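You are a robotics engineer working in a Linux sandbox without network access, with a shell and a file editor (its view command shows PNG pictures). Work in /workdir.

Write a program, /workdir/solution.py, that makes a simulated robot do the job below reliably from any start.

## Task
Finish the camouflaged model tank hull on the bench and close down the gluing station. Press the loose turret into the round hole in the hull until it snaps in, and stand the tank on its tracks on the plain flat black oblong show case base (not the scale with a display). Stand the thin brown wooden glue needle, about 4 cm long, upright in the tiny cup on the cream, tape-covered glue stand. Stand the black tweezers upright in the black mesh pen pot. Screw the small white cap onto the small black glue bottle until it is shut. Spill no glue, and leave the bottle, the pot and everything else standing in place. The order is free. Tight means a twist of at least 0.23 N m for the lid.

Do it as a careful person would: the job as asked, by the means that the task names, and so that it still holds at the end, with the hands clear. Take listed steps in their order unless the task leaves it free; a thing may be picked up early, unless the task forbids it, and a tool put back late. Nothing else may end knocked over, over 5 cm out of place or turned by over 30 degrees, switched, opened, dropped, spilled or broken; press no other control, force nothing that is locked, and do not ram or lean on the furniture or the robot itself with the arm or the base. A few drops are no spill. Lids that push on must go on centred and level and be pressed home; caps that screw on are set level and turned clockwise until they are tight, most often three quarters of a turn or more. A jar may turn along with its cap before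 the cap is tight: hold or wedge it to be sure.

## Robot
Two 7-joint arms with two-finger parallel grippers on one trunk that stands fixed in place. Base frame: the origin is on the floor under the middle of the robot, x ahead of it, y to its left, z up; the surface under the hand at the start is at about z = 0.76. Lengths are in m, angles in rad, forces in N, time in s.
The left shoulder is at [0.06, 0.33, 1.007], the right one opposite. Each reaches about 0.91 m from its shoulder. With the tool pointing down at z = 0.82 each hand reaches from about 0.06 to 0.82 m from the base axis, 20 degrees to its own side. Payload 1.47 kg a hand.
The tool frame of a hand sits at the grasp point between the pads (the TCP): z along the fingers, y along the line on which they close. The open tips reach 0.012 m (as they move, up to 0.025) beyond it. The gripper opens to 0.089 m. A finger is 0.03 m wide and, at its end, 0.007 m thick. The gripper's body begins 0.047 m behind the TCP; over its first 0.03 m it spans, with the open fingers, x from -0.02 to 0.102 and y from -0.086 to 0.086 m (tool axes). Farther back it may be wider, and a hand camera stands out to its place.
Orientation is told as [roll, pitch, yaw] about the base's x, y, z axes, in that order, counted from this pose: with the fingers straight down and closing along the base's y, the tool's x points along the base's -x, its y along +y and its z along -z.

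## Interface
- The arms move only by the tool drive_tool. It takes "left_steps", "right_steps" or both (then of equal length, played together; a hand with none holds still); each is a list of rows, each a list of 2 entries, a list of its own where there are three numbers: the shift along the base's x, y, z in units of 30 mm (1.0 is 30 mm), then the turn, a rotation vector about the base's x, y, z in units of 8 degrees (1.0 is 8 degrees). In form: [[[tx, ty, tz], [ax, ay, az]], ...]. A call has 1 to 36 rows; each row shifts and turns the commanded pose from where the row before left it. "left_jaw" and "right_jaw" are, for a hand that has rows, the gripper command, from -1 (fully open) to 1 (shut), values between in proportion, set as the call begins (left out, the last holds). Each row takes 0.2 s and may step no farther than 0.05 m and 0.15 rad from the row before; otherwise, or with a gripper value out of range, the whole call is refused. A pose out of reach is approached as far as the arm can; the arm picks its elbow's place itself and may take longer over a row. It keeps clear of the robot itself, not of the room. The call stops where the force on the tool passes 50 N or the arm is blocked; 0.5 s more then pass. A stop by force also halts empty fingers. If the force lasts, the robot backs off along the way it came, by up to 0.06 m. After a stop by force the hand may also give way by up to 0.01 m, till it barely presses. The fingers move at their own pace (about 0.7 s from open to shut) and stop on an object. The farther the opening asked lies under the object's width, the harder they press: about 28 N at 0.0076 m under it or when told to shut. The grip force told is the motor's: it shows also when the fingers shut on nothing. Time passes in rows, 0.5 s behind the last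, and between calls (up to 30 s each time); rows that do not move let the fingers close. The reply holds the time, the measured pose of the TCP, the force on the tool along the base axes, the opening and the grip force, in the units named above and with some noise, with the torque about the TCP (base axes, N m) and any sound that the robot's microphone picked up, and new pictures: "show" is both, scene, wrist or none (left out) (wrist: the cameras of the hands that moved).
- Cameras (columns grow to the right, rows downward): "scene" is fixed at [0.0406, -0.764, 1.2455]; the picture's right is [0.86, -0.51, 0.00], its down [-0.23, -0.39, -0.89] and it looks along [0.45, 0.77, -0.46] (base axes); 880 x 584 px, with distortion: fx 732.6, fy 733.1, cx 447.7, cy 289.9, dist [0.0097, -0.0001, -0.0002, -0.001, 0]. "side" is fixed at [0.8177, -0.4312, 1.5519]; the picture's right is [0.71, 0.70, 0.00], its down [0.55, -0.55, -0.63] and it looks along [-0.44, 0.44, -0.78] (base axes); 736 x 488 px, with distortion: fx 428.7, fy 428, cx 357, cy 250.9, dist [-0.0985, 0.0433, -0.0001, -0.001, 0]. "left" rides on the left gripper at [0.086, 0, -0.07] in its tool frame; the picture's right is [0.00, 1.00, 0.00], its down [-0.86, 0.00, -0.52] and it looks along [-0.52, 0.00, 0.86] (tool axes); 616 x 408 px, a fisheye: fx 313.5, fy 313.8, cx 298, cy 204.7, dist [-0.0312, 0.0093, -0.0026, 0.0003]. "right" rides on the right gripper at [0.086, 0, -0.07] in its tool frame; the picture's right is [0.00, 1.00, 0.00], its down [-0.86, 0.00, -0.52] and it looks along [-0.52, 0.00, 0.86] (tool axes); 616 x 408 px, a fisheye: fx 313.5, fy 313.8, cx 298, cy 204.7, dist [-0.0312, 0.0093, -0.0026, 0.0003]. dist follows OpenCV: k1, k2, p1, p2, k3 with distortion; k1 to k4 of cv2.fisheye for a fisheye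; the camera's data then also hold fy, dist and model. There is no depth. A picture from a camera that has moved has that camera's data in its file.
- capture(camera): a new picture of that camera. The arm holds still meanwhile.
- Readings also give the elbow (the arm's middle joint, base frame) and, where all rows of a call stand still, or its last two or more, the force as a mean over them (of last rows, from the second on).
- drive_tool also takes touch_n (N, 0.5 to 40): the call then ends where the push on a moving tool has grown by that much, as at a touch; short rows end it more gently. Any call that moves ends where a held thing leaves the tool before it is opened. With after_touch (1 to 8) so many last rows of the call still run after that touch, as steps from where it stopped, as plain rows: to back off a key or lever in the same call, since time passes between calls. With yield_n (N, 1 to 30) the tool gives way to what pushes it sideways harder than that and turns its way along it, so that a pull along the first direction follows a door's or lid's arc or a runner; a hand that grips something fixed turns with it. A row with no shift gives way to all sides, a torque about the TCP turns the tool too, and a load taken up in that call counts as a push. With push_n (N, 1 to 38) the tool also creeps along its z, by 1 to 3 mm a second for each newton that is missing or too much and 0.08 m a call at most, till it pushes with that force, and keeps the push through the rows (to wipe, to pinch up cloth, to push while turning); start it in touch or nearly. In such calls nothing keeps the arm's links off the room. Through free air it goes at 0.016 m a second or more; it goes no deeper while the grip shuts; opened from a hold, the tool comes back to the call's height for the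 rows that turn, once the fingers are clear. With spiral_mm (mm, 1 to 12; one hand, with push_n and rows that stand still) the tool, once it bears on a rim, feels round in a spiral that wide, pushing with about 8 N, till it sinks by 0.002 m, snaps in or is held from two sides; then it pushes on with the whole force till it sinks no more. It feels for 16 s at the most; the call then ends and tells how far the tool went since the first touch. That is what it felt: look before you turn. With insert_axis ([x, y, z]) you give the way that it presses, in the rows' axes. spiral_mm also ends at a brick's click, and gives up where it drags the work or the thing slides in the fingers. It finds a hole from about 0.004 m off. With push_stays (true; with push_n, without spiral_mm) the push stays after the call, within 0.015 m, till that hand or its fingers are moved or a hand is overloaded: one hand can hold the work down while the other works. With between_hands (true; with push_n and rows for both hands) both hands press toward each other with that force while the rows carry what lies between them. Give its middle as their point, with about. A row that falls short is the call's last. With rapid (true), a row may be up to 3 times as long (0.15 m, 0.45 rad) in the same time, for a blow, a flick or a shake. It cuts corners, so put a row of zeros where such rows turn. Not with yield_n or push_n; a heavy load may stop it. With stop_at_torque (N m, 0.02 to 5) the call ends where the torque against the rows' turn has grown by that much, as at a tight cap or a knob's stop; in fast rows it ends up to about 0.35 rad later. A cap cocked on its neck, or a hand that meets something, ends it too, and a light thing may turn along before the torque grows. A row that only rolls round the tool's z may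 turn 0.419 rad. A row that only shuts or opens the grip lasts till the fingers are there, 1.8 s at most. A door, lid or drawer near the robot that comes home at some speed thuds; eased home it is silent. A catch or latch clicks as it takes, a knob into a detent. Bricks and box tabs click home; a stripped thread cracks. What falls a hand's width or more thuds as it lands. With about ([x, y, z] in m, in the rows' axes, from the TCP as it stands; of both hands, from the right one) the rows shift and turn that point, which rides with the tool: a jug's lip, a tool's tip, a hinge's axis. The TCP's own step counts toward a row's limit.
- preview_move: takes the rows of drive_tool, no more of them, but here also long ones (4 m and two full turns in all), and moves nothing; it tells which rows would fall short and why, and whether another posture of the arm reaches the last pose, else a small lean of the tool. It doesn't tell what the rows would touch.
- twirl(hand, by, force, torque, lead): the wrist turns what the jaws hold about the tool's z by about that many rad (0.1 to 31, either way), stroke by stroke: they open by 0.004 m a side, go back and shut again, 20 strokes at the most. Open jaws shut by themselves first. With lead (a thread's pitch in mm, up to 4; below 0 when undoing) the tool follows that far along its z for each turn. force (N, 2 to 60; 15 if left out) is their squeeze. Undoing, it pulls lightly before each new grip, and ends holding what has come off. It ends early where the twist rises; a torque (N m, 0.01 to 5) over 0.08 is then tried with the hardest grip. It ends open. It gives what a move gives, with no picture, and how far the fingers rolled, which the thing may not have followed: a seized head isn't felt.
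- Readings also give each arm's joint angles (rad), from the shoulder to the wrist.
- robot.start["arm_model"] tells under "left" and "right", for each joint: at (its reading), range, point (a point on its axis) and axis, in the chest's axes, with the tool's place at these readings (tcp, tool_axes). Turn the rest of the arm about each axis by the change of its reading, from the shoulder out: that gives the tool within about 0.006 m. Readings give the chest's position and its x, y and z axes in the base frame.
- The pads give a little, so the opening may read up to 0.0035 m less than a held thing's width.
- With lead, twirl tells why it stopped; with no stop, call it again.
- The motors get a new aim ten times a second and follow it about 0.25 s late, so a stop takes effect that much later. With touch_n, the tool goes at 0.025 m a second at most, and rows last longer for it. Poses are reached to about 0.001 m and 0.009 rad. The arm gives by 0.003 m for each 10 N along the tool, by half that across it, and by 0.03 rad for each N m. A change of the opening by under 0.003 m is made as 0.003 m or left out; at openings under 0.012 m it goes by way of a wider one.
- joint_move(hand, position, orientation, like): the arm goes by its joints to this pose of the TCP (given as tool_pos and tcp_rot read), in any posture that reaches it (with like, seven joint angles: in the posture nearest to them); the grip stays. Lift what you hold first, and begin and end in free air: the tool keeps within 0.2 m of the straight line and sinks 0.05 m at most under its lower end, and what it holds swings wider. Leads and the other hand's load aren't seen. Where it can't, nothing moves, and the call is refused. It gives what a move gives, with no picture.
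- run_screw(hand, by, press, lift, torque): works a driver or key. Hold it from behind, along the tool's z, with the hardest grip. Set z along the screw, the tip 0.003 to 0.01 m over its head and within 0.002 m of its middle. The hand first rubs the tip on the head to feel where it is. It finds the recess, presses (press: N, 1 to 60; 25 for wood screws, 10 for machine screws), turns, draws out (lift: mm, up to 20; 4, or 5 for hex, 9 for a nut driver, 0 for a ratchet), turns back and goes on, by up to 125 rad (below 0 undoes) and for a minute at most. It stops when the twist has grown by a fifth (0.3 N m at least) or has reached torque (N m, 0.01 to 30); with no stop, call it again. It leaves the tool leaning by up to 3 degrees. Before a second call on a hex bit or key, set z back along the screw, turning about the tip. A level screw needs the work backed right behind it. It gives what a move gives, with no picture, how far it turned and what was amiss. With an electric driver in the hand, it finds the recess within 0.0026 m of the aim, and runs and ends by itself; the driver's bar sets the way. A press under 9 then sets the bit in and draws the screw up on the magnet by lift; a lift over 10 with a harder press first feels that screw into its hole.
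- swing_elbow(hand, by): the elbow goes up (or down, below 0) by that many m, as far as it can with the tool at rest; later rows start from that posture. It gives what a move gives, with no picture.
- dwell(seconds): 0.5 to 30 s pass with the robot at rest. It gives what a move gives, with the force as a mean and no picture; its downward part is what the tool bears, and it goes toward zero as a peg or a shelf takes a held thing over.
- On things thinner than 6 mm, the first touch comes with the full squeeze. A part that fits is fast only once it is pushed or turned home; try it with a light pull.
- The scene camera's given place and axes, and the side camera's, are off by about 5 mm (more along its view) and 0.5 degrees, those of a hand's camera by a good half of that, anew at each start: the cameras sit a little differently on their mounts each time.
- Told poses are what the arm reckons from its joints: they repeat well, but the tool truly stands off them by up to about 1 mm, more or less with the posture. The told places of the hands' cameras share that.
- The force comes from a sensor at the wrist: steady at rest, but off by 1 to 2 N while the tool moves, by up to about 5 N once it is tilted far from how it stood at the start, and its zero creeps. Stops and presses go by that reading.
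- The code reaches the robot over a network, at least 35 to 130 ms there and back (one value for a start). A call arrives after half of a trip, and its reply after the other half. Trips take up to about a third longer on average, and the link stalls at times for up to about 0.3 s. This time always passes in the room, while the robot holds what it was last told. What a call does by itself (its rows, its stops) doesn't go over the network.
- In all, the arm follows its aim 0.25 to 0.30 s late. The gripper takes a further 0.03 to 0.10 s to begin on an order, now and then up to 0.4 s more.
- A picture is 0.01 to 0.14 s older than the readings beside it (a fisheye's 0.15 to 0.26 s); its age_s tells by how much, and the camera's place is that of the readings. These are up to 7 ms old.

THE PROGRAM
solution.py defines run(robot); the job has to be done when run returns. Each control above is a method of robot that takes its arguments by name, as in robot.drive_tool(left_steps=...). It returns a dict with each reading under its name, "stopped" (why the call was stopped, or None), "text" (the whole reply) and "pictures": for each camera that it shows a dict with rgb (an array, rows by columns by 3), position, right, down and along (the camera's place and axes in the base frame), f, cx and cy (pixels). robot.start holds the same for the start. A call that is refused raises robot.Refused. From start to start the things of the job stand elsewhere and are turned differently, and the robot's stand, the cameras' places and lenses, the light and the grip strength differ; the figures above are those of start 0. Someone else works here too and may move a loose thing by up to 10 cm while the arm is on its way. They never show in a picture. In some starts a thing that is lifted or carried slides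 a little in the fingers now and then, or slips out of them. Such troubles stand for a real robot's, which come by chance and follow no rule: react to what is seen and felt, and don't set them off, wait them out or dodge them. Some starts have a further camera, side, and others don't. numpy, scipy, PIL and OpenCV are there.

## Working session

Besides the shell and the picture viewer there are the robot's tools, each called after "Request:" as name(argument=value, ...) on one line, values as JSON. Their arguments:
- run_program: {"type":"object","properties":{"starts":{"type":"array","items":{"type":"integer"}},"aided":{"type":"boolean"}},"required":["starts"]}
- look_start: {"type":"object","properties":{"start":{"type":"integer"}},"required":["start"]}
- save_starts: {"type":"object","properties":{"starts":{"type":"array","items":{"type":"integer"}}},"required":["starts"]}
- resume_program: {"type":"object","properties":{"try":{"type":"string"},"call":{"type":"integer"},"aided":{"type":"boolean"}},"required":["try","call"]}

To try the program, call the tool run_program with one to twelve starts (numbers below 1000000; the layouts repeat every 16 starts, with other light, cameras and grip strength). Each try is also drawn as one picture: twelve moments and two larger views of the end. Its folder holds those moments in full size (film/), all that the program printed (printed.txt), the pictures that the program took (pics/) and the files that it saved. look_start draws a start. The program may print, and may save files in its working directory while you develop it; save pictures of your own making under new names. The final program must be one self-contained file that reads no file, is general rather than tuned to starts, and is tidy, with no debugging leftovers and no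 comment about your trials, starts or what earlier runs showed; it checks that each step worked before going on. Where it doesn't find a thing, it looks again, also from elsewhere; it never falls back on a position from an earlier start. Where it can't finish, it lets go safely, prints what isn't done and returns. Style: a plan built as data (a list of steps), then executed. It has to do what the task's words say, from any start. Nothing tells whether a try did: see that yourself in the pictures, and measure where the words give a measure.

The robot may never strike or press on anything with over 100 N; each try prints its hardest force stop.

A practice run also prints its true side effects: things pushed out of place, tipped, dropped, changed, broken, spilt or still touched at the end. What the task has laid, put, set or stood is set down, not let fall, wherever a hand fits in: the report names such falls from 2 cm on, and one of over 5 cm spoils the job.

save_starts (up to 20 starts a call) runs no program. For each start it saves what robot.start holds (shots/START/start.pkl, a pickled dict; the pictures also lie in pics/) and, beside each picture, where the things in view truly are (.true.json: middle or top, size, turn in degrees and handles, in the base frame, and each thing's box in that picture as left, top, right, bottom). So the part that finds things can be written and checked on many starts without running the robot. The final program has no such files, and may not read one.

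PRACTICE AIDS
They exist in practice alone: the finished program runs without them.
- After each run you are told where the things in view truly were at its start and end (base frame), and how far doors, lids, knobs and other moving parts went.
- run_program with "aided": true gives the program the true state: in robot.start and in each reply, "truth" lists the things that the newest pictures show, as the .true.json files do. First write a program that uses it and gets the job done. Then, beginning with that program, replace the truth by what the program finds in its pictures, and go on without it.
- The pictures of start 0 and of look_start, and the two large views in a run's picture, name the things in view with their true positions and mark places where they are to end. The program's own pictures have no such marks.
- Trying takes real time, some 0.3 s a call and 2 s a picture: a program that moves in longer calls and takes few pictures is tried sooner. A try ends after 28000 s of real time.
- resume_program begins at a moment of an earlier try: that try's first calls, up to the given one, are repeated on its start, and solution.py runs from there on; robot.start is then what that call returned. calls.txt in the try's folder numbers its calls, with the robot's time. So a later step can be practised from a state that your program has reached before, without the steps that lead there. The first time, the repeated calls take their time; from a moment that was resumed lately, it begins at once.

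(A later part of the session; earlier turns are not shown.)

```bash
cd /workdir; cat dev/cam.py tools/pk.py tools/zoom.py tools/lib.py tools/mka.sh tools/summ.py tools/ba.py; ls runs; ls runs/030_start1; du -sh runs; df -h . | tail -1
```

```text
import numpy as np, cv2, pickle
from scipy.spatial.transform import Rotation as Rot
R0=np.diag([-1.,1.,-1.])
def rpy2R(r): return Rot.from_euler('xyz',r).as_matrix()@R0
class Cam:
    def __init__(s,pic,delta=None):
        s.pic=pic; s.rgb=pic['rgb']
        R=np.stack([pic['right'],pic['down'],pic['along']],1); U,_,Vt=np.linalg.svd(R); s.R=U@Vt
        s.p=np.array(pic['position'],float)
        if delta is not None:
            s.p=s.p+s.R@delta[:3]; s.R=s.R@Rot.from_rotvec(delta[3:6]).as_matrix()
        s.f=np.array([pic['f'],pic.get('fy',pic['f'])]); s.c=np.array([pic['cx'],pic['cy']]); s.k=np.array(pic['dist']); s.fish=pic['model']=='fisheye'
    def proj(s,P):
        Q=(np.asarray(P)-s.p)@s.R
        return s.projc(Q)
    def projc(s,Q):
        if s.fish:
            r=np.hypot(Q[...,0],Q[...,1]); th=np.arctan2(r,Q[...,2]); t2=th*th
            d=th*(1+t2*(s.k[0]+t2*(s.k[1]+t2*(s.k[2]+t2*s.k[3]))))
            return Q[...,:2]*(d/np.maximum(r,1e-12))[...,None]*s.f+s.c
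        x=Q[...,0]/Q[...,2]; y=Q[...,1]/Q[...,2]; r2=x*x+y*y; k1,k2,p1,p2,k3=s.k
        g=1+r2*(k1+r2*(k2+r2*k3))
        return np.stack([x*g+2*p1*x*y+p2*(r2+2*x*x),y*g+p1*(r2+2*y*y)+2*p2*x*y],-1)*s.f+s.c
    def rayc(s,uv):
        m=(np.asarray(uv,float)-s.c)/s.f
        if s.fish:
            d=np.hypot(m[...,0],m[...,1]); th=d.copy()
            for _ in range(8):
                t2=th*th; th=d/(1+t2*(s.k[0]+t2*(s.k[1]+t2*(s.k[2]+t2*s.k[3]))))
            return np.concatenate([m*(np.sin(th)/np.maximum(d,1e-12))[...,None],np.cos(th)[...,None]],-1)
        K=np.array([[s.f[0],0,s.c[0]],[0,s.f[1],s.c[1]],[0,0,1]])
        u=cv2.undistortPoints(np.asarray(uv,float).reshape(-1,1,2),K,s.k).reshape(np.shape(uv))
        v=np.concatenate([u,np.ones(u.shape[:-1]+(1,))],-1); return v/np.linalg.norm(v,axis=-1,keepdims=True)
    def ray(s,uv): return s.rayc(uv)@s.R.T
    def hit(s,uv,z):
        d=s.ray(uv); return s.p+d*((z-s.p[2])/d[...,2])[...,None]
    def plane(s,o,ax,ay,nx,ny):
        g=np.array(o)+np.arange(nx)[None,:,None]*np.array(ax)+np.arange(ny)[:,None,None]*np.array(ay)
        uv=s.proj(g).astype(np.float32)
        return cv2.remap(s.rgb,uv[...,0],uv[...,1],cv2.INTER_CUBIC),uv
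    def ortho(s,c,half,res,z):
        n=int(2*half/res)+1
        return s.plane([c[0]-half,c[1]-half,z],[0,res,0],[res,0,0],n,n)
def load(f): return pickle.load(open(f,'rb'))
def save(f,rgb): cv2.imwrite(f,np.ascontiguousarray(rgb[...,::-1]) if rgb.ndim==3 else rgb)
def grid(c,o,ax,ay,xr,yr,res,st=0.005,gamma=0.8):
    ax=np.array(ax,float); ay=np.array(ay,float)
    nx=int(round((xr[1]-xr[0])/res)); ny=int(round((yr[1]-yr[0])/res))
    im,_=c.plane(np.array(o)+ax*xr[0]+ay*yr[0],ax*res,ay*res,nx,ny)
    im=(255*(im/255.)**gamma).astype(np.uint8)
    for z in np.arange(np.ceil(xr[0]/st-1e-6)*st,xr[1],st):
        u=int(round((z-xr[0])/res)); im[::6,min(u,nx-1)]=(255,0,0); cv2.putText(im,f'{z*1000:.0f}',(u,12),0,0.35,(255,255,0))
    for x in np.arange(np.ceil(yr[0]/st-1e-6)*st,yr[1],st):
        v=int(round((x-yr[0])/res)); im[min(v,ny-1),::6]=(255,0,0); cv2.putText(im,f'{x*1000:.0f}',(0,v),0,0.35,(255,255,0))
    return im
def dirs(deg):
    a=np.radians(deg); return np.array([np.cos(a),np.sin(a),0]),np.array([np.sin(a),-np.cos(a),0])
import sys; sys.path.insert(0,'dev'); sys.path.insert(0,'tools')
from cam import *
from mont import mont
mont([load(f)['rgb'][...,::-1].copy() for f in sys.argv[2:]],int(sys.argv[1]),'view/a.png',616)
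import sys; sys.path.insert(0,'dev'); sys.path.insert(0,'tools')
from cam import *
from mont import mont
ims=[]; x0,x1,y0,y1,k,cols=map(int,sys.argv[1:7])
for f in sys.argv[7:]:
    im=load(f)['rgb'][y0:y1,x0:x1]; im=(255*(im/255.)**0.5).astype(np.uint8)
    im=cv2.resize(im,None,fx=k,fy=k,interpolation=cv2.INTER_CUBIC)[...,::-1].copy(); cv2.putText(im,f.split('/')[-1][:-4],(2,14),0,0.5,(0,0,255)); ims.append(im)
mont(ims,cols,'view/a.png')
import sys,types,pickle,numpy as np
sys.path.insert(0,'/workdir/tools'); sys.path.insert(0,'/workdir/dev')
def sol(path='/workdir/solution.py'):
    m=types.ModuleType('sol'); sys.modules['sol']=m; exec(compile(open(path).read(),path,'exec'),m.__dict__); return m
#!/bin/bash
cd /workdir; cat src/a_head.py src/b_arm.py src/c_hand.py src/d_things.py dev/eyes_aided.py src/e_bench.py src/f_job.py dev/trace.py $@ > solution.py; python -m py_compile solution.py
import json,glob,pickle,sys
import numpy as np
for s in map(int,sys.argv[1:]):
    d=pickle.load(open(f'shots/{s}/start.pkl','rb'))
    T={}
    for f in glob.glob(f'shots/{s}/pics/*.true.json'):
        for t in json.load(open(f))['things']: T[t['name']]=t
    print('---',s,list(d['pictures']), 'L',d['left_tool_pos'],'R',d['right_tool_pos'], 'scene',d['pictures']['scene']['position'], d['pictures']['scene']['rgb'].shape, d['pictures']['left']['rgb'].shape, d['pictures']['left']['f'], d['pictures']['left']['model'])
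    for n in ['model tank hull','show case','glue needle','glue cup','black tweezers','pen pot','lens glue bottle','lid','grey turret tray']:
        t=T.get(n)
        if t: print('   ',n,t.get('centre',t.get('top')),t['size'],t['yaw'],t.get('tilt'),t.get('foot_top_z'))
        else: print('   ',n,'missing')
    print('    others',[k for k in T if k not in ['model tank hull','show case','glue needle','glue cup','black tweezers','pen pot','lens glue bottle','lid','grey turret tray']])
import sys,glob; sys.path.insert(0,'dev')
from cam import *
from scipy.optimize import least_squares
def feats(c):
    half,res=0.25,0.0007; C=[0.35,0.0]
    im,uv=c.ortho(C,half,res,0.76)
    m=((uv[...,0]>30)&(uv[...,0]<585)&(uv[...,1]>5)&(uv[...,1]<250)|((uv[...,0]>205)&(uv[...,0]<395)&(uv[...,1]>5)&(uv[...,1]<380))).astype(np.uint8)
    g=cv2.cvtColor(im,cv2.COLOR_RGB2GRAY)
    k,d=cv2.SIFT_create(contrastThreshold=0.015).detectAndCompute(g,cv2.erode(m,np.ones((9,9))))
    xy=np.array([p.pt for p in k])-0.25; P=np.c_[C[0]-half+xy[:,1]*res,C[1]-half+xy[:,0]*res,np.full(len(xy),0.76)]
    return P,c.proj(P),d
def calib(files):
    pics=[load(f) for f in files]; cams=[Cam(p) for p in pics]; F=[feats(c) for c in cams]
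    M=[]
    for i in range(len(F)):
        for j in range(i):
            if np.linalg.norm(cams[i].p-cams[j].p)<0.03: continue
            for a,b in cv2.BFMatcher().knnMatch(F[i][2],F[j][2],k=2):
                if a.distance<0.75*b.distance and np.linalg.norm(F[i][0][a.queryIdx]-F[j][0][a.trainIdx])<0.02:
                    M.append((i,j,*F[i][1][a.queryIdx],*F[j][1][a.trainIdx]))
    M=np.array(M); I=M[:,0].astype(int); J=M[:,1].astype(int); print(len(M),'matches')
    ra=cams[0].rayc(M[:,2:4]); rb=cams[0].rayc(M[:,4:6]); n=len(cams)
    def res(x,free):
        cs=[Cam(p,x[:6]) for p in pics]; R=np.array([c.R for c in cs]); P=np.array([c.p for c in cs])
        if free: 
            e=x[7:].reshape(n,6); P=P+e[:,:3]; R=Rot.from_rotvec(e[:,3:]).as_matrix()@R
        d=np.einsum('nij,nj->ni',R[I],ra); X=P[I]+d*((x[6]-P[I][:,2])/d[:,2])[:,None]
        r=(cams[0].projc(np.einsum('nji,nj->ni',R[J],X-P[J]))-M[:,4:6])/0.5
        q=(r*r).sum(1,keepdims=True); r=(r*np.sqrt(np.log1p(q)/q)).ravel()
        if free: r=np.r_[r,(e/[.0004,.0004,.0004,.001,.001,.001]).ravel()*2]
        return r
    x=least_squares(res,np.r_[np.zeros(6),0.76],args=(0,),x_scale=1e-3).x
    print('mount mm',np.round(x[:3]*1e3,2),'deg',np.round(np.degrees(x[3:6]),3),'z',x[6],'med',np.median(abs(res(x,0))))
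    y=least_squares(res,np.r_[x,np.zeros(6*n)],args=(1,),x_scale=1e-3).x
    print('mount mm',np.round(y[:3]*1e3,2),'deg',np.round(np.degrees(y[3:6]),3),'z',y[6],'med',np.median(abs(res(y,1))))
    e=y[7:].reshape(n,6); np.set_printoptions(suppress=True); print(np.round(np.c_[e[:,:3]*1e3,np.degrees(e[:,3:])],2))
    return y[:7]
if __name__=='__main__':
    for t in 'LR':
        x=calib(sorted(glob.glob(f'{sys.argv[1]}/*cal{t}.pkl'))); np.save(f'view/cal{t}.npy',x)
002_start0
003_start0
005_start0
006_start0
007_start0
008_start0
009_start0
010_start0
011_start0
012_start0
013_start0
014_start0
015_start0
016_start0
017_start0
018_start0
019_start0
020_start0
021_start0
022_start0
023_start0
024_start0
025_start0
026_start0
027_start0
028_start0
029_start0
030_start1
000_v.pkl
001_v.pkl
002_v.pkl
003_v.pkl
004_v.pkl
005_v.pkl
006_v.pkl
007_v.pkl
008_v.pkl
009_v.pkl
010_held.pkl
011_v.pkl
012_v.pkl
013_v.pkl
014_held.pkl
015_v.pkl
016_v.pkl
017_held.pkl
018_v.pkl
019_v.pkl
020_v.pkl
021_held.pkl
022_v.pkl
023_v.pkl
024_v.pkl
025_held.pkl
026_v.pkl
calls.txt
film
film.png
pics
printed.txt
solution.py
400M	runs
/dev/vda        252G  2.0G   80G   3% /
```

```bash
cd /workdir; tools/mka.sh
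```

```text
(no output)
```

Request:
run_program(starts=[2,3,5,6], aided=true)

```text
start 2: the program ran to its end; ended at 354 s after 190 calls; force stops 0; side effects: none; picture: runs/031_start2/film.png
truly, at the start (base frame, m): model tank hull middle [0.396, 0.051, 0.771], turned -95.0 degrees; case top [0.304, 0.191, 0.772], turned 77.0 degrees; glue needle middle [0.323, 0.125, 0.762], turned -90.0 degrees; glue cup top [0.381, -0.041, 0.779], turned -90.0 degrees; black tweezers middle [0.342, -0.275, 0.764], turned -18.0 degrees; pen pot top [0.607, -0.259, 0.764], turned 80.0 degrees; lens glue bottle middle [0.489, 0.08, 0.796], turned 86.0 degrees; holographic foil sheet middle [0.395, -0.141, 0.76], its own corners [[0.332, -0.115, 0.76], [0.349, -0.192, 0.765], [0.458, -0.168, 0.76], [0.441, -0.09, 0.76]], 100% lying open; model road wheel middle [0.434, -0.08, 0.766], turned 83.0 degrees; used foil sheet middle [0.41, -0.212, 0.76], its own corners [[0.359, -0.193, 0.76], [0.373, -0.251, 0.76], [0.46, -0.231, 0.76], [0.447, -0.172, 0.76]], 100% lying open; small parts tin middle [0.43, -0.066, 0.769], turned -90.0 degrees; model road wheel middle [0.446, -0.058, 0.766], turned 87.0 degrees; lid middle [0.53, -0.22, 0.768], turned -90.0 degrees; clear backing film middle [0.338, -0.196, 0.76], its own corners [[0.321, -0.174, 0.76], [0.334, -0.223, 0.76], [0.355, -0.217, 0.76], [0.342, -0.169, 0.76]], 100% lying open; curing box power switch middle [0.545, -0.365, 0.866], turned to 8.0 degrees (shut 8.0, open -8.0); rolled tape scrap middle [0.412, -0.034, 0.762], turned 7.0 degrees
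truly, at the end (base frame, m): model tank hull middle [0.308, 0.193, 0.783], turned -103.0 degrees; case top [0.304, 0.191, 0.772], turned 77.0 degrees; glue needle middle [0.382, -0.038, 0.794], turned -139.0 degrees; glue cup top [0.381, -0.041, 0.779], turned -90.0 degrees; black tweezers middle [0.63, -0.27, 0.833], turned 150.0 degrees; pen pot top [0.607, -0.259, 0.764], turned 80.0 degrees; lens glue bottle middle [0.491, 0.084, 0.796], turned 75.0 degrees; curing box start button middle [0.545, -0.49, 0.867], slid to -0.0 (shut 0.0, open 0.004); curing box power switch middle [0.545, -0.365, 0.866], turned to 8.0 degrees (shut 8.0, open -8.0); nearly empty bag of model parts middle [0.375, 0.354, 0.765]; model turret middle [0.278, 0.199, 0.796], turned -103.0 degrees; curing box cord middle [0.417, -0.624, 0.775]; curing box middle [0.6, -0.43, 0.812], turned -90.0 degrees; curing box drawer middle [0.549, -0.43, 0.782], slid to 0.0 (shut 0.0, open 0.15); model road wheel middle [0.266, -0.218, 0.762], turned 50.0 degrees; model road wheel middle [0.28, -0.216, 0.762], turned 22.0 degrees
truly, parts that move: curing box power switch turns from 8 (shut) to -8 (open) degrees: 8 at the start, 8 to 8 on the way, 8 at the end; curing box start button slides from 0 (shut) to 4 (open) mm: -0 at the start, -0 to -0 on the way, -0 at the end; black tweezers leaf turns from 0 (shut) to 2 (open) degrees: -0 at the start, -0 to 1.9 on the way, -0 at the end; zero button slides from 0 (shut) to 4 (open) mm: -0 at the start, -0 to -0 on the way, -0 at the end; count button slides from 0 (shut) to 5 (open) mm: -0 at the start, -0 to -0 on the way, -0 at the end; curing box drawer slides from 0 (shut) to 150 (open) mm: 0 at the start, 0 to 0 on the way, 0 at the end; fume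 fan switch turns from 8 (shut) to -8 (open) degrees: 8 at the start, 8 to 8 on the way, 8 at the end; bench scale tare button slides from 0 (shut) to 2 (open) mm: -0 at the start, -0 to -0 on the way, -0 at the end
im z 0.8092 F [-0.2  0.2  0.1] gap 0.0459
   shut right 0.0343 [0.3951 0.051  0.8094] [-5.  0.] F [-0.2  0.2  0.2]
   reach ('case',) right [0.3037 0.1917 0.8434] [-13.   0.] -> [0.3037 0.1917 0.8214] [-13.   0.] cost 0.1 cpu 0.1 t 252
      [21 t=252] model tank hull: [0.399, 0.05, 0.771] -95.0 -> [0.308, 0.192, 0.806] -103.0 tilt 0
      [21 t=252] model turret: [0.369, 0.053, 0.784] -95.0 -> [0.278, 0.199, 0.819] -103.0 tilt 0
   touch True [0.3034 0.193  0.8215] [-12.  -0.] aim z 0.8164 F [-0.2  0.2  0.4] gap 0.0343
   reach () right [0.2771 0.1651 0.8377] [45. 31.] ->  cost 0.0 cpu 0.2 t 261
      [22 t=261] model tank hull: [0.308, 0.192, 0.806] -103.0 -> [0.308, 0.193, 0.783] -103.0 tilt 0
      [22 t=261] model turret: [0.278, 0.199, 0.819] -103.0 -> [0.278, 0.199, 0.796] -103.0 tilt 0
done: stand the tank on the show case base
   reach () right [ 0.3  -0.44  1.12] [225.  31.] ->  cost 0.0 cpu 0.1 t 267
   reach ('pot',) right [ 0.5804 -0.2324  0.8707] [315.  31.] ->  cost 0.5 cpu 0.1 t 274
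   reach ('tweezers',) right [ 0.3062 -0.2634  0.8257] [-18.  31.] -> [ 0.2975 -0.2605  0.7877] [-18.  12.] cost 0.0 cpu 1.1 t 286
   touch True [ 0.2971 -0.2598  0.7874] [-18.  12.] aim z 0.7837 F [-0.2  0.2  0.6] gap 0.0204
   shut right 0.0031 [ 0.2969 -0.26    0.7869] [-18.  12.] F [0.4 0.1 1.7]
setback, stand the tweezers in the pen pot: the fingers shut to 0.0031 m, which is not the tweezers
   reach () right [ 0.3  -0.44  1.12] [315.  31.] ->  cost 0.0 cpu 0.1 t 298
   reach ('pot',) right [ 0.5804 -0.2324  0.8707] [315.  31.] ->  cost 0.5 cpu 0.1 t 308
   reach ('tweezers',) right [ 0.3062 -0.2634  0.8257] [-18.  31.] -> [ 0.2914 -0.2585  0.7891] [-18.  25.] cost 0.0 cpu 1.4 t 312
   touch True [ 0.2911 -0.2585  0.7893] [-18.  25.] aim z 0.7851 F [ 0.  -0.1  1.6] gap 0.0197
   shut right 0.0024 [ 0.2911 -0.2581  0.7889] [-18.  25.] F [0.2 0.2 2.8]
   reach ('pot',) right [ 0.6082 -0.2606  1.004 ] [150. -53.] -> [ 0.6177 -0.2661  0.89  ] [150. -53.] cost 0.0 cpu 0.3 t 334
      [27 t=334] black tweezers: [0.342, -0.275, 0.764] -18.0 -> [0.622, -0.265, 0.945] 146.0 tilt 80
   touch True [ 0.616  -0.2645  0.8921] [150. -53.] aim z 0.8800 F [-0.4 -0.1 -0.2] gap 0.002
   reach () right [ 0.5693 -0.259   0.9357] [ 0. 31.] ->  cost 1.3 cpu 0.2 t 350
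      [28 t=350] black tweezers: [0.622, -0.265, 0.945] 146.0 -> [0.63, -0.27, 0.833] 150.0 tilt 79
done: stand the tweezers in the pen pot
   reach () right [ 0.3  -0.44  1.12] [ 0. 31.] ->  cost 0.0 cpu 0.1 t 354

start 3: the program ran to its end; ended at 335 s after 184 calls; force stops 0; side effects: none; picture: runs/031_start3/film.png
truly, at the start (base frame, m): model tank hull middle [0.365, 0.127, 0.771], turned 93.0 degrees; case top [0.33, 0.22, 0.772], turned -90.0 degrees; glue needle middle [0.273, 0.125, 0.762], turned -90.0 degrees; glue cup top [0.331, -0.041, 0.779], turned -90.0 degrees; black tweezers middle [0.227, -0.122, 0.764], turned 82.0 degrees; pen pot top [0.651, -0.196, 0.764], turned -66.0 degrees; lens glue bottle middle [0.438, -0.199, 0.796], turned -17.0 degrees; curing box power switch middle [0.495, -0.365, 0.866], turned to 8.0 degrees (shut 8.0, open -8.0); lid middle [0.48, -0.22, 0.768], turned -90.0 degrees; model road wheel middle [0.384, -0.08, 0.766], turned 83.0 degrees; used foil sheet middle [0.36, -0.212, 0.76], its own corners [[0.309, -0.193, 0.76], [0.323, -0.251, 0.76], [0.41, -0.231, 0.76], [0.397, -0.172, 0.76]], 100% lying open; holographic foil sheet middle [0.345, -0.141, 0.76], its own corners [[0.282, -0.115, 0.76], [0.299, -0.192, 0.765], [0.408, -0.168, 0.76], [0.391, -0.09, 0.76]], 100% lying open; small parts tin middle [0.38, -0.066, 0.769], turned -90.0 degrees; model road wheel middle [0.396, -0.058, 0.766], turned 87.0 degrees; rolled tape scrap middle [0.362, -0.034, 0.762], turned 7.0 degrees; model road wheel middle [0.376, -0.027, 0.762], turned -69.0 degrees
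truly, at the end (base frame, m): model tank hull middle [0.326, 0.218, 0.783], turned 90.0 degrees; case top [0.331, 0.22, 0.772], turned -90.0 degrees; glue needle middle [0.331, -0.038, 0.795], turned -128.0 degrees; glue cup top [0.331, -0.041, 0.779], turned -90.0 degrees; black tweezers middle [0.655, -0.221, 0.832], turned 91.0 degrees; pen pot top [0.651, -0.196, 0.764], turned -66.0 degrees; lens glue bottle middle [0.441, -0.199, 0.796], turned -20.0 degrees; curing box start button middle [0.495, -0.49, 0.867], slid to -0.0 (shut 0.0, open 0.004); curing box power switch middle [0.495, -0.365, 0.866], turned to 8.0 degrees (shut 8.0, open -8.0); nearly empty bag of model parts middle [0.325, 0.354, 0.765]; curing box middle [0.55, -0.43, 0.812], turned -90.0 degrees; curing box drawer middle [0.499, -0.43, 0.782], slid to 0.0 (shut 0.0, open 0.15); model turret middle [0.356, 0.218, 0.796], turned 90.0 degrees; curing box cord middle [0.367, -0.624, 0.775]; lid middle [0.441, -0.199, 0.829], turned 10.0 degrees; dusting brush middle [0.462, 0.345, 0.765], turned -86.0 degrees
truly, parts that move: curing box power switch turns from 8 (shut) to -8 (open) degrees: 8 at the start, 8 to 8 on the way, 8 at the end; curing box start button slides from 0 (shut) to 4 (open) mm: -0 at the start, -0 to -0 on the way, -0 at the end; zero button slides from 0 (shut) to 4 (open) mm: -0 at the start, -0 to -0 on the way, -0 at the end; count button slides from 0 (shut) to 5 (open) mm: -0 at the start, -0 to -0 on the way, -0 at the end; curing box drawer slides from 0 (shut) to 150 (open) mm: 0 at the start, 0 to 0 on the way, 0 at the end; black tweezers leaf turns from 0 (shut) to 2 (open) degrees: -0 at the start, -0 to 0.2 on the way, -0 at the end
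072] [-177.    0.] F [-1.8 -0.1  9.6]
done: press the turret into the hull
   reach () left [0.3  0.44 1.12] [270.  31.] ->  cost 0.0 cpu 0.1 t 239
   reach ('case',) left [0.3566 0.2466 0.8257] [225.  31.] ->  cost 0.0 cpu 0.1 t 243
      [19 t=243] model turret: [0.395, 0.128, 0.805] 93.0 -> [0.396, 0.128, 0.784] 93.0 tilt 0
   reach ('tank',) left [0.4086 0.1282 0.8257] [183.  31.] -> [0.371  0.1262 0.8092] [183.   0.] cost 0.0 cpu 0.1 t 245
   touch False [0.3696 0.1255 0.8073] [-177.    0.] aim z 0.8092 F [-0.3 -0.3  0.4] gap 0.0464
   shut left 0.036 [0.3695 0.1252 0.8075] [-177.    0.] F [-0.1  0.1  0.2]
   reach ('case',) left [0.33   0.219  0.8415] [-180.    0.] -> [0.33   0.219  0.8195] [-180.    0.] cost 0.1 cpu 0.1 t 255
      [21 t=255] model tank hull: [0.365, 0.127, 0.771] 93.0 -> [0.326, 0.218, 0.804] 90.0 tilt 0
      [21 t=255] model turret: [0.396, 0.128, 0.784] 93.0 -> [0.356, 0.218, 0.817] 90.0 tilt 0
   touch True [0.3303 0.2181 0.8195] [180.   0.] aim z 0.8145 F [0.4 0.  0.6] gap 0.036
   reach () left [0.3566 0.2457 0.8377] [225.  31.] ->  cost 0.0 cpu 0.3 t 264
      [22 t=264] model tank hull: [0.326, 0.218, 0.804] 90.0 -> [0.326, 0.218, 0.783] 90.0 tilt 0
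      [22 t=264] model turret: [0.356, 0.218, 0.817] 90.0 -> [0.356, 0.218, 0.796] 90.0 tilt 0
done: stand the tank on the show case base
   reach () left [0.3  0.44 1.12] [270.  31.] ->  cost 0.0 cpu 0.1 t 267
   reach ('pot',) left [ 0.6244 -0.1694  0.8707] [315.  31.] ->  cost 0.5 cpu 0.1 t 277
      [23 t=277] lid: [0.441, -0.199, 0.829] 75.0 -> [0.441, -0.199, 0.829] 10.0 tilt 0
   reach ('tweezers',) left [ 0.2322 -0.0847  0.8257] [262.  31.] -> [ 0.2192 -0.1775  0.7852] [262.   0.] cost 0.0 cpu 0.9 t 284
   touch True [ 0.2199 -0.1786  0.7854] [-98.  -0.] aim z 0.7812 F [-0.3 -0.1  0.5] gap 0.0196
   shut left 0.0023 [ 0.22   -0.1786  0.7848] [-98.   0.] F [0.1 0.1 1.9]
   reach ('pot',) left [ 0.6523 -0.2026  1.0065] [270.  78.] -> [ 0.6523 -0.2136  0.8925] [270.  78.] cost 0.0 cpu 0.3 t 312
      [25 t=312] black tweezers: [0.227, -0.122, 0.764] 82.0 -> [0.655, -0.21, 0.946] 91.0 tilt 78
   touch True [ 0.6536 -0.2135  0.8932] [-90.  78.] aim z 0.8825 F [-0.3  0.   0.2] gap 0.0023
   reach () left [ 0.6244 -0.1694  0.9357] [315.  31.] ->  cost 1.3 cpu 0.3 t 327
      [26 t=327] black tweezers: [0.655, -0.21, 0.946] 91.0 -> [0.655, -0.221, 0.832] 91.0 tilt 78
done: stand the tweezers in the pen pot
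   reach () left [0.3  0.44 1.12] [270.  31.] ->  cost 0.0 cpu 0.1 t 335

start 5: the program ran to its end; ended at 355 s after 211 calls; force stops 0; side effects: none; picture: runs/031_start5/film.png
truly, at the start (base frame, m): model tank hull middle [0.396, 0.101, 0.771], turned -95.0 degrees; case top [0.312, 0.234, 0.772], turned -99.0 degrees; glue needle middle [0.323, 0.175, 0.762], turned -90.0 degrees; glue cup top [0.381, 0.009, 0.779], turned -90.0 degrees; black tweezers middle [0.314, -0.24, 0.764], turned -115.0 degrees; pen pot top [0.637, -0.186, 0.764], turned 156.0 degrees; lens glue bottle middle [0.479, -0.094, 0.796], turned 20.0 degrees; show case middle [0.312, 0.234, 0.766], turned -99.0 degrees; model stowage box middle [0.455, 0.08, 0.761], turned 20.0 degrees; foil snippet middle [0.466, 0.058, 0.76], its own corners [[0.458, 0.067, 0.76], [0.456, 0.051, 0.76], [0.474, 0.049, 0.76], [0.476, 0.065, 0.76]], 100% lying open; foil snippet middle [0.465, 0.038, 0.76], its own corners [[0.455, 0.042, 0.76], [0.457, 0.03, 0.76], [0.475, 0.034, 0.76], [0.473, 0.046, 0.76]], 100% lying open; foil offcut middle [0.508, 0.051, 0.76], its own corners [[0.48, 0.091, 0.76], [0.489, 0.007, 0.76], [0.533, 0.011, 0.76], [0.535, 0.097, 0.76]], 100% lying open; model road wheel middle [0.426, 0.022, 0.762], turned -69.0 degrees; taped glue stand middle [0.377, 0.011, 0.779], turned -97.0 degrees; rolled tape scrap middle [0.412, 0.016, 0.762], turned 7.0 degrees; holographic foil sheet middle [0.395, -0.091, 0.76], its own corners [[0.332, -0.065, 0.76], [0.349, -0.142, 0.765], [0.458, -0.118, 0.76], [0.441, -0.04, 0.76]], 100% lying open
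truly, at the end (base frame, m): model tank hull middle [0.317, 0.233, 0.783], turned -99.0 degrees; case top [0.312, 0.234, 0.772], turned -99.0 degrees; glue cup top [0.381, 0.009, 0.779], turned -90.0 degrees; black tweezers middle [0.649, -0.165, 0.832], turned -120.0 degrees; pen pot top [0.637, -0.186, 0.764], turned 156.0 degrees; lens glue bottle middle [0.484, -0.091, 0.796], turned 11.0 degrees; curing box start button middle [0.545, -0.44, 0.867], slid to -0.0 (shut 0.0, open 0.004); nearly empty bag of model parts middle [0.375, 0.404, 0.765]; curing box power switch middle [0.545, -0.315, 0.866], turned to 8.0 degrees (shut 8.0, open -8.0); model turret middle [0.287, 0.238, 0.796], turned -99.0 degrees; curing box cord middle [0.417, -0.574, 0.775]; show case middle [0.312, 0.234, 0.766], turned -99.0 degrees; dusting brush middle [0.512, 0.395, 0.765], turned -86.0 degrees; curing box middle [0.6, -0.38, 0.812], turned -90.0 degrees; curing box drawer middle [0.549, -0.38, 0.782], slid to 0.0 (shut 0.0, open 0.15); fume fan cord middle [0.515, -0.607, 0.779]
truly, parts that move: curing box start button slides from 0 (shut) to 4 (open) mm: -0 at the start, -0 to -0 on the way, -0 at the end; zero button slides from 0 (shut) to 4 (open) mm: -0 at the start, -0 to -0 on the way, -0 at the end; count button slides from 0 (shut) to 5 (open) mm: -0 at the start, -0 to -0 on the way, -0 at the end; curing box power switch turns from 8 (shut) to -8 (open) degrees: 8 at the start, 8 to 8 on the way, 8 at the end; black tweezers leaf turns from 0 (shut) to 2 (open) degrees: -0 at the start, -0 to -0 on the way, -0 at the end; curing box drawer slides from 0 (shut) to 150 (open) mm: 0 at the start, 0 to 0 on the way, 0 at the end; fume fan switch turns from 8 (shut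) to -8 (open) degrees: 8 at the start, 8 to 8 on the way, 8 at the end
-> [0.316, 0.233, 0.806] -99.0 tilt 0
      [18 t=248] model turret: [0.368, 0.103, 0.784] -94.0 -> [0.286, 0.238, 0.819] -99.0 tilt 0
   touch True [0.3146 0.2336 0.8217] [-9.  0.] aim z 0.8166 F [0.3 0.8 0.1] gap 0.034
   reach () right [0.2865 0.2069 0.8377] [45. 31.] ->  cost 0.0 cpu 0.2 t 257
      [19 t=257] model tank hull: [0.316, 0.233, 0.806] -99.0 -> [0.317, 0.233, 0.783] -99.0 tilt 0
      [19 t=257] model turret: [0.286, 0.238, 0.819] -99.0 -> [0.287, 0.238, 0.796] -99.0 tilt 0
done: stand the tank on the show case base
   reach () right [ 0.3  -0.44  1.12] [225.  31.] ->  cost 0.0 cpu 0.1 t 264
   reach ('pot',) right [ 0.6104 -0.1594  0.8707] [315.  31.] ->  cost 0.5 cpu 0.1 t 271
      [20 t=271] lid: [0.484, -0.092, 0.829] 75.0 -> [0.484, -0.091, 0.829] 3.0 tilt 0
   reach ('tweezers',) right [ 0.3299 -0.2059  0.8257] [-115.   31.] -> [ 0.3418 -0.1804  0.7875] [-115.   50.] cost 0.0 cpu 1.8 t 279
   touch True [ 0.3424 -0.1793  0.7872] [-115.   50.] aim z 0.7835 F [0.3 1.  0.3] gap 0.0196
   shut right 0.002 [ 0.3424 -0.1794  0.7868] [-115.   50.] F [0.8 1.5 2.2]
   reach ('pot',) right [ 0.6403 -0.1802  1.0166] [240. -28.] -> [ 0.6458 -0.1707  0.9026] [240. -28.] cost 0.0 cpu 0.4 t 291
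      [22 t=291] black tweezers: [0.314, -0.24, 0.764] -115.0 -> [0.642, -0.174, 0.947] -120.0 tilt 78
   touch True [ 0.6454 -0.1737  0.9016] [-120.  -28.] aim z 0.8926 F [0.  0.6 0.1] gap 0.002
   reach () right [ 0.637  -0.1483  0.9307] [270.  31.] ->  cost 1.3 cpu 0.2 t 306
      [23 t=306] black tweezers: [0.642, -0.174, 0.947] -120.0 -> [0.649, -0.165, 0.832] -120.0 tilt 75
done: stand the tweezers in the pen pot
   reach () right [ 0.3  -0.44  1.12] [225.  31.] ->  cost 0.0 cpu 0.1 t 311
   reach ('cup',) right [0.3433 0.009  0.8447] [ 0. 31.] ->  cost 0.0 cpu 0.1 t 318
   reach ('needle',) right [0.2853 0.175  0.8357] [ 0. 31.] -> [0.3032 0.175  0.7877] [ 0. 49.] cost 10.1 cpu 0.3 t 322
setback, stand the needle in the glue cup: the right arm was at the end of its reach
   reach () right [ 0.3  -0.44  1.12] [225.  31.] ->  cost 0.0 cpu 0.1 t 332
   reach ('cup',) right [0.3544 0.0356 0.8447] [315.  31.] ->  cost 0.0 cpu 0.1 t 341
   reach ('needle',) right [0.2853 0.175  0.8357] [ 0. 31.] -> [0.3032 0.175  0.7877] [ 0. 49.] cost 12.1 cpu 0.3 t 344
setback, stand the needle in the glue cup: the right arm was at the end of its reach
   reach () right [ 0.3  -0.44  1.12] [225.  31.] ->  cost 0.0 cpu 0.1 t 354
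not done: stand the needle in the glue cup

start 6: the program ran to its end; ended at 449 s after 252 calls; force stops 0; side effects: none; picture: runs/031_start6/film.png
truly, at the start (base frame, m): model tank hull middle [0.51, 0.209, 0.771], turned 6.0 degrees; case top [0.38, 0.256, 0.772], turned -93.0 degrees; glue needle middle [0.323, 0.175, 0.762], turned -90.0 degrees; glue cup top [0.381, 0.009, 0.779], turned -90.0 degrees; black tweezers middle [0.277, -0.072, 0.764], turned 82.0 degrees; pen pot top [0.687, -0.173, 0.764], turned 41.0 degrees; lens glue bottle middle [0.41, -0.243, 0.796], turned -116.0 degrees; holographic foil sheet middle [0.395, -0.091, 0.76], its own corners [[0.332, -0.065, 0.76], [0.349, -0.142, 0.765], [0.458, -0.118, 0.76], [0.441, -0.04, 0.76]], 100% lying open; clear backing film middle [0.338, -0.146, 0.76], its own corners [[0.321, -0.124, 0.76], [0.334, -0.173, 0.76], [0.355, -0.167, 0.76], [0.342, -0.119, 0.76]], 100% lying open; used foil sheet middle [0.41, -0.162, 0.76], its own corners [[0.359, -0.143, 0.76], [0.373, -0.201, 0.76], [0.46, -0.181, 0.76], [0.447, -0.122, 0.76]], 100% lying open; model hatch middle [0.42, -0.029, 0.765], turned 3.0 degrees; model road wheel middle [0.434, -0.03, 0.766], turned 83.0 degrees; model stowage box middle [0.415, -0.019, 0.766], turned -61.0 degrees; small parts tin middle [0.43, -0.016, 0.769], turned -90.0 degrees; model stowage box middle [0.434, -0.019, 0.766], turned 85.0 degrees; black tweezers leaf middle [0.272, -0.08, 0.764], turned to -0.0 degrees (shut 0.0, open 2.0)
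truly, at the end (base frame, m): model tank hull middle [0.375, 0.255, 0.783], turned 87.0 degrees; case top [0.381, 0.256, 0.772], turned -93.0 degrees; glue needle middle [0.323, 0.175, 0.762], turned -90.0 degrees; glue cup top [0.381, 0.009, 0.779], turned -90.0 degrees; black tweezers middle [0.702, -0.193, 0.832], turned 120.0 degrees; pen pot top [0.687, -0.173, 0.764], turned 41.0 degrees; lens glue bottle middle [0.412, -0.243, 0.796], turned -122.0 degrees; curing box start button middle [0.545, -0.44, 0.867], slid to -0.0 (shut 0.0, open 0.004); nearly empty bag of model parts middle [0.375, 0.404, 0.765]; lid middle [0.412, -0.243, 0.829], turned 2.0 degrees; curing box power switch middle [0.545, -0.315, 0.866], turned to 8.0 degrees (shut 8.0, open -8.0); model turret middle [0.405, 0.253, 0.796], turned 87.0 degrees; curing box cord middle [0.417, -0.574, 0.775]; show case middle [0.381, 0.256, 0.766], turned -93.0 degrees; dusting brush middle [0.512, 0.395, 0.765], turned -86.0 degrees; curing box middle [0.6, -0.38, 0.812], turned -90.0 degrees
truly, parts that move: black tweezers leaf turns from 0 (shut) to 2 (open) degrees: -0 at the start, -0 to 0.3 on the way, -0 at the end; curing box start button slides from 0 (shut) to 4 (open) mm: -0 at the start, -0 to -0 on the way, -0 at the end; zero button slides from 0 (shut) to 4 (open) mm: -0 at the start, -0 to -0 on the way, -0 at the end; count button slides from 0 (shut) to 5 (open) mm: -0 at the start, -0 to -0 on the way, -0 at the end; curing box power switch turns from 8 (shut) to -8 (open) degrees: 8 at the start, 8 to 8 on the way, 8 at the end; curing box drawer slides from 0 (shut) to 150 (open) mm: 0 at the start, 0 to 0 on the way, 0 at the end; fume fan switch turns from 8 (shut) to -8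 (open) degrees: 8 at the start, 8 to 8 on the way, 8 at the end
8208] [-3. -0.] cost 0.1 cpu 0.1 t 335
      [30 t=335] model tank hull: [0.512, 0.214, 0.771] 6.0 -> [0.375, 0.256, 0.805] 87.0 tilt 0
      [30 t=335] model turret: [0.515, 0.184, 0.784] 6.0 -> [0.406, 0.254, 0.818] 87.0 tilt 0
   touch True [0.3797 0.2546 0.8206] [-3. -0.] aim z 0.8158 F [ 0.2 -0.1 -0.8] gap 0.0356
   reach () left [0.3806 0.2934 0.8377] [270.  31.] ->  cost 0.0 cpu 0.2 t 345
      [31 t=345] model tank hull: [0.375, 0.256, 0.805] 87.0 -> [0.375, 0.255, 0.783] 87.0 tilt 0
      [31 t=345] model turret: [0.406, 0.254, 0.818] 87.0 -> [0.405, 0.253, 0.796] 87.0 tilt 0
done: stand the tank on the show case base
   reach () left [0.3  0.44 1.12] [270.  31.] ->  cost 0.0 cpu 0.1 t 349
   reach ('pot',) right [ 0.6604 -0.1464  0.8707] [315.  31.] ->  cost 0.5 cpu 0.1 t 355
   reach ('tweezers',) right [ 0.2822 -0.0347  0.8257] [262.  31.] -> [ 0.2692 -0.1275  0.7852] [262.   0.] cost 0.0 cpu 0.9 t 362
   touch True [ 0.2693 -0.1283  0.7855] [-98.   0.] aim z 0.7812 F [-0.6 -0.5  1.2] gap 0.0196
   shut right 0.0028 [ 0.2696 -0.1274  0.7845] [-98.  -0.] F [0.3 0.5 0.9]
   reach ('pot',) right [ 0.6908 -0.1785  1.0053] [300.  78.] -> [ 0.6963 -0.188   0.8913] [300.  78.] cost 0.0 cpu 0.2 t 376
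      [34 t=376] black tweezers: [0.277, -0.072, 0.764] 82.0 -> [0.696, -0.184, 0.945] 121.0 tilt 78
   touch True [ 0.6967 -0.1863  0.8932] [-60.  78.] aim z 0.8813 F [-0.1 -1.1  0.4] gap 0.0024
   reach () right [ 0.6604 -0.1464  0.9307] [315.  31.] ->  cost 1.3 cpu 0.2 t 391
      [35 t=391] black tweezers: [0.696, -0.184, 0.945] 121.0 -> [0.702, -0.193, 0.832] 120.0 tilt 77
done: stand the tweezers in the pen pot
   reach () right [ 0.3  -0.44  1.12] [270.  31.] ->  cost 0.0 cpu 0.1 t 395
   reach ('cup',) right [0.381  0.0467 0.8447] [270.  31.] ->  cost 0.0 cpu 0.1 t 401
   reach ('needle',) right [0.2853 0.175  0.8257] [ 0. 31.] -> [0.3032 0.175  0.7877] [ 0. 49.] cost 7.0 cpu 0.4 t 406
setback, stand the needle in the glue cup: the right arm was at the end of its reach
   reach () right [ 0.3  -0.44  1.12] [225.  31.] ->  cost 0.0 cpu 0.1 t 416
   reach ('cup',) right [ 0.3544 -0.0176  0.8447] [45. 31.] ->  cost 0.0 cpu 0.1 t 426
   reach ('needle',) right [0.2853 0.175  0.8257] [ 0. 31.] -> [0.3032 0.175  0.7877] [ 0. 49.] cost 9.0 cpu 0.6 t 434
setback, stand the needle in the glue cup: the right arm was at the end of its reach
   reach () right [ 0.3  -0.44  1.12] [225.  31.] ->  cost 0.0 cpu 0.1 t 447
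not done: stand the needle in the glue cup
```

```bash
cd /workdir; cat runs/031_start5/printed.txt | cut -c1-200 | head -70; grep -n "reach" runs/031_start5/calls.txt | cut -c1-600 | head
```

```text
   reach () right [ 0.3  -0.44  1.12] [135.  31.] ->  cost 0.0 cpu 0.1 t 3
   reach () left [0.3566 0.3566 0.9757] [225.  31.] ->  cost 0.0 cpu 0.1 t 6
   reach () left [0.58   0.3677 0.9757] [270.  31.] ->  cost 0.0 cpu 0.1 t 9
   reach () left [0.58   0.1377 0.9757] [270.  31.] ->  cost 0.0 cpu 0.1 t 12
   reach () left [0.3566 0.1266 0.9757] [225.  31.] ->  cost 0.0 cpu 0.1 t 14
   reach () left [0.3  0.44 1.12] [225.  31.] ->  cost 0.0 cpu 0.1 t 18
   reach () right [ 0.3566 -0.3566  0.9757] [135.  31.] ->  cost 0.0 cpu 0.1 t 20
   reach () right [ 0.5534 -0.3566  0.9757] [45. 31.] ->  cost 0.0 cpu 0.1 t 24
   reach () right [ 0.5534 -0.1266  0.9757] [45. 31.] ->  cost 0.0 cpu 0.1 t 27
   reach () right [ 0.33   -0.1377  0.9757] [90. 31.] ->  cost 0.0 cpu 0.1 t 30
   reach () right [ 0.3  -0.44  1.12] [90. 31.] ->  cost 0.0 cpu 0.1 t 34
   search [] missing
   reach ('bottle',) right [ 0.479  -0.1317  0.8257] [90. 31.] ->  cost 0.0 cpu 0.1 t 41
   reach ('cap',) right [ 0.5626 -0.1888  0.8757] [150.  31.] -> [ 0.53   -0.17    0.7892] [150.   0.] cost 0.6 cpu 0.3 t 45
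   touch False [ 0.5298 -0.1708  0.7886] [150.   0.] aim z 0.7892 F [ 0.1  0.4 -0.1] gap 0.0328
   shut right 0.0176 [ 0.5296 -0.1705  0.7886] [150.   0.] F [0.1 0.4 0. ]
   reach ('bottle',) right [ 0.4786 -0.0945  0.8816] [150.   0.] -> [ 0.4786 -0.0945  0.8536] [-45.   0.] cost 0.0 cpu 0.3 t 54
      [10 t=54] lid: [0.53, -0.17, 0.768] -90.0 -> [0.478, -0.095, 0.861] -90.0 tilt 0
   touch True [ 0.4785 -0.0947  0.8614] [150.   0.] aim z 0.8416 F [0.1 0.  0.3] gap 0.0176
   touch True [ 0.4768 -0.0954  0.8614] [150.   0.] aim z 0.8416 F [0.  0.1 0.3] gap 0.0176
   touch True [ 0.4773 -0.0936  0.8613] [150.  -0.] aim z 0.8416 F [0.3 0.  0.2] gap 0.0176
   touch True [ 0.4771 -0.0955  0.8616] [150.   0.] aim z 0.8416 F [0.1 0.3 0.3] gap 0.0176
   touch True [ 0.4802 -0.0923  0.8613] [150.   0.] aim z 0.8416 F [-0.1  0.3  0.1] gap 0.0176
   touch True [ 0.4789 -0.0958  0.8616] [150.   0.] aim z 0.8416 F [0.1 0.3 0.2] gap 0.0176
   touch True [ 0.4798 -0.0947  0.8613] [150.   0.] aim z 0.8416 F [ 0.3  0.4 -0.2] gap 0.0176
   touch True [ 0.4757 -0.0925  0.8617] [150.   0.] aim z 0.8416 F [0.4 0.2 0.5] gap 0.0176
   touch True [ 0.4772 -0.0961  0.8616] [150.   0.] aim z 0.8416 F [0.3 0.2 0. ] gap 0.0176
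   touch True [ 0.4769 -0.0926  0.8616] [150.  -0.] aim z 0.8416 F [0.4 0.1 0.4] gap 0.0176
   touch True [ 0.478  -0.0971  0.8615] [150.   0.] aim z 0.8416 F [0.3 0.4 0.1] gap 0.0176
   touch True [ 0.4809 -0.0941  0.8519] [150.   0.] aim z 0.8416 F [0.3 0.4 0.2] gap 0.0176
   press '' [ 0.4835 -0.0929  0.8496] [-45.   1.] F [ 1.1  0.8 10.3]
done: set the cap on the bottle
   reach () right [ 0.3  -0.44  1.12] [270.  31.] ->  cost 0.0 cpu 0.1 t 99
   reach ('bottle',) left [ 0.4835 -0.0552  0.8757] [270.  31.] -> [ 0.4835 -0.0803  0.8021] [270.  65.] cost 0.0 cpu 4.7 t 111
      [11 t=111] lens glue bottle: [0.479, -0.094, 0.796] 20.0 -> [0.484, -0.092, 0.796] 11.0 tilt 0
      [11 t=111] lid: [0.478, -0.095, 0.861] -90.0 -> [0.484, -0.092, 0.829] 75.0 tilt 0
   touch False [ 0.4829 -0.0796  0.8025] [-90.  65.] aim z 0.8021 F [-0.5 -0.8  0.7] gap 0.04
   shut left 0.0264 [ 0.4826 -0.0796  0.8023] [-90.  65.] F [-0.7 -0.6  0.9]
   reach ('bottle',) right [ 0.4933 -0.1174  0.8881] [290. -35.] -> [ 0.4846 -0.0904  0.8471] [250. -35.] cost 0.0 cpu 3.3 t 125
   shut right 0.0172 [ 0.4819 -0.0895  0.847 ] [-70. -35.] F [-1.  -0.1  0.5]
   twist 0.025 False
   shut right 0.0172 [ 0.4831 -0.0911  0.8471] [-70. -35.] F [-2.4 -0.3  0.7]
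   twist 0.288 True
   reach () right [ 0.3  -0.44  1.12] [270.  31.] ->  cost 0.0 cpu 0.1 t 150
done: screw the cap tight
   reach () left [0.3  0.44 1.12] [270.  31.] ->  cost 0.0 cpu 0.1 t 160
   reach ('cup',) right [0.381  0.0467 0.8447] [270.  31.] ->  cost 0.0 cpu 0.1 t 166
setback, stand the needle in the glue cup: the right arm was at the end of its reach
setback on standing clear: the right arm was at the end of its reach
setback, stand the needle in the glue cup: the right arm was at the end of its reach
setback on standing clear: the right arm was at the end of its reach
   reach ('hull',) left [0.4191 0.1279 0.8257] [225.  31.] ->  cost 0.0 cpu 0.2 t 179
   reach ('turret',) left [0.6233 0.3168 0.8297] [ 1. 31.] -> [0.661  0.3175 0.7967] [1. 0.] cost 0.0 cpu 0.1 t 186
   touch False [0.6612 0.3178 0.7965] [1. 0.] aim z 0.7967 F [0.1 0.1 0.5] gap 0.042
   shut left 0.0356 [0.6613 0.3178 0.7966] [1. 0.] F [-0.2  0.3  0.4]
   reach ('hull',) left [0.3929 0.1016 0.8286] [-5.  0.] -> [0.3929 0.1016 0.8206] [-5.  0.] cost 0.0 cpu 0.1 t 199
      [15 t=199] model turret: [0.635, 0.317, 0.773] -89.0 -> [0.366, 0.104, 0.805] -94.0 tilt 1
   touch True [0.3925 0.102  0.8092] [-5.  1.] aim z 0.7966 F [ 0.3 -0.5  1.6] gap 0.0356
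   press 'snap' [0.3943 0.1005 0.8077] [-5.  1.] F [-2.1  0.3 11.3]
done: press the turret into the hull
   reach () left [0.3  0.44 1.12] [135.  31.] ->  cost 0.0 cpu 0.2 t 216
   reach () right [ 0.3  -0.44  1.12] [225.  31.] ->  cost 0.0 cpu 0.1 t 225
   reach ('case',) right [0.2854 0.2074 0.8257] [45. 31.] ->  cost 0.0 cpu 0.1 t 234
      [16 t=234] model turret: [0.366, 0.104, 0.805] -94.0 -> [0.368, 0.103, 0.784] -94.0 tilt 0
   reach ('tank',) right [0.3568 0.1038 0.8257] [-5. 31.] -> [0.3943 0.1005 0.8092] [-5.  0.] cost 0.0 cpu 0.1 t 238
   touch False [0.3957 0.1    0.8092] [-5.  0.] aim z 0.8092 F [ 0.2  0.5 -0.3] gap 0.046
   shut right 0.034 [0.3957 0.0999 0.8096] [-5.  0.] F [ 0.4  0.4 -0.2]
   reach ('case',) right [0.3132 0.2335 0.8436] [-9.  0.] -> [0.3132 0.2335 0.8216] [-9.  0.] cost 0.1 cpu 0.1 t 248
      [18 t=248] model tank hull: [0.396, 0.101, 0.771] -95.0 -> [0.316, 0.233, 0.806] -99.0 tilt 0
      [18 t=248] model turret: [0.368, 0.103, 0.784] -94.0 -> [0.286, 0.238, 0.819] -99.0 tilt 0
```

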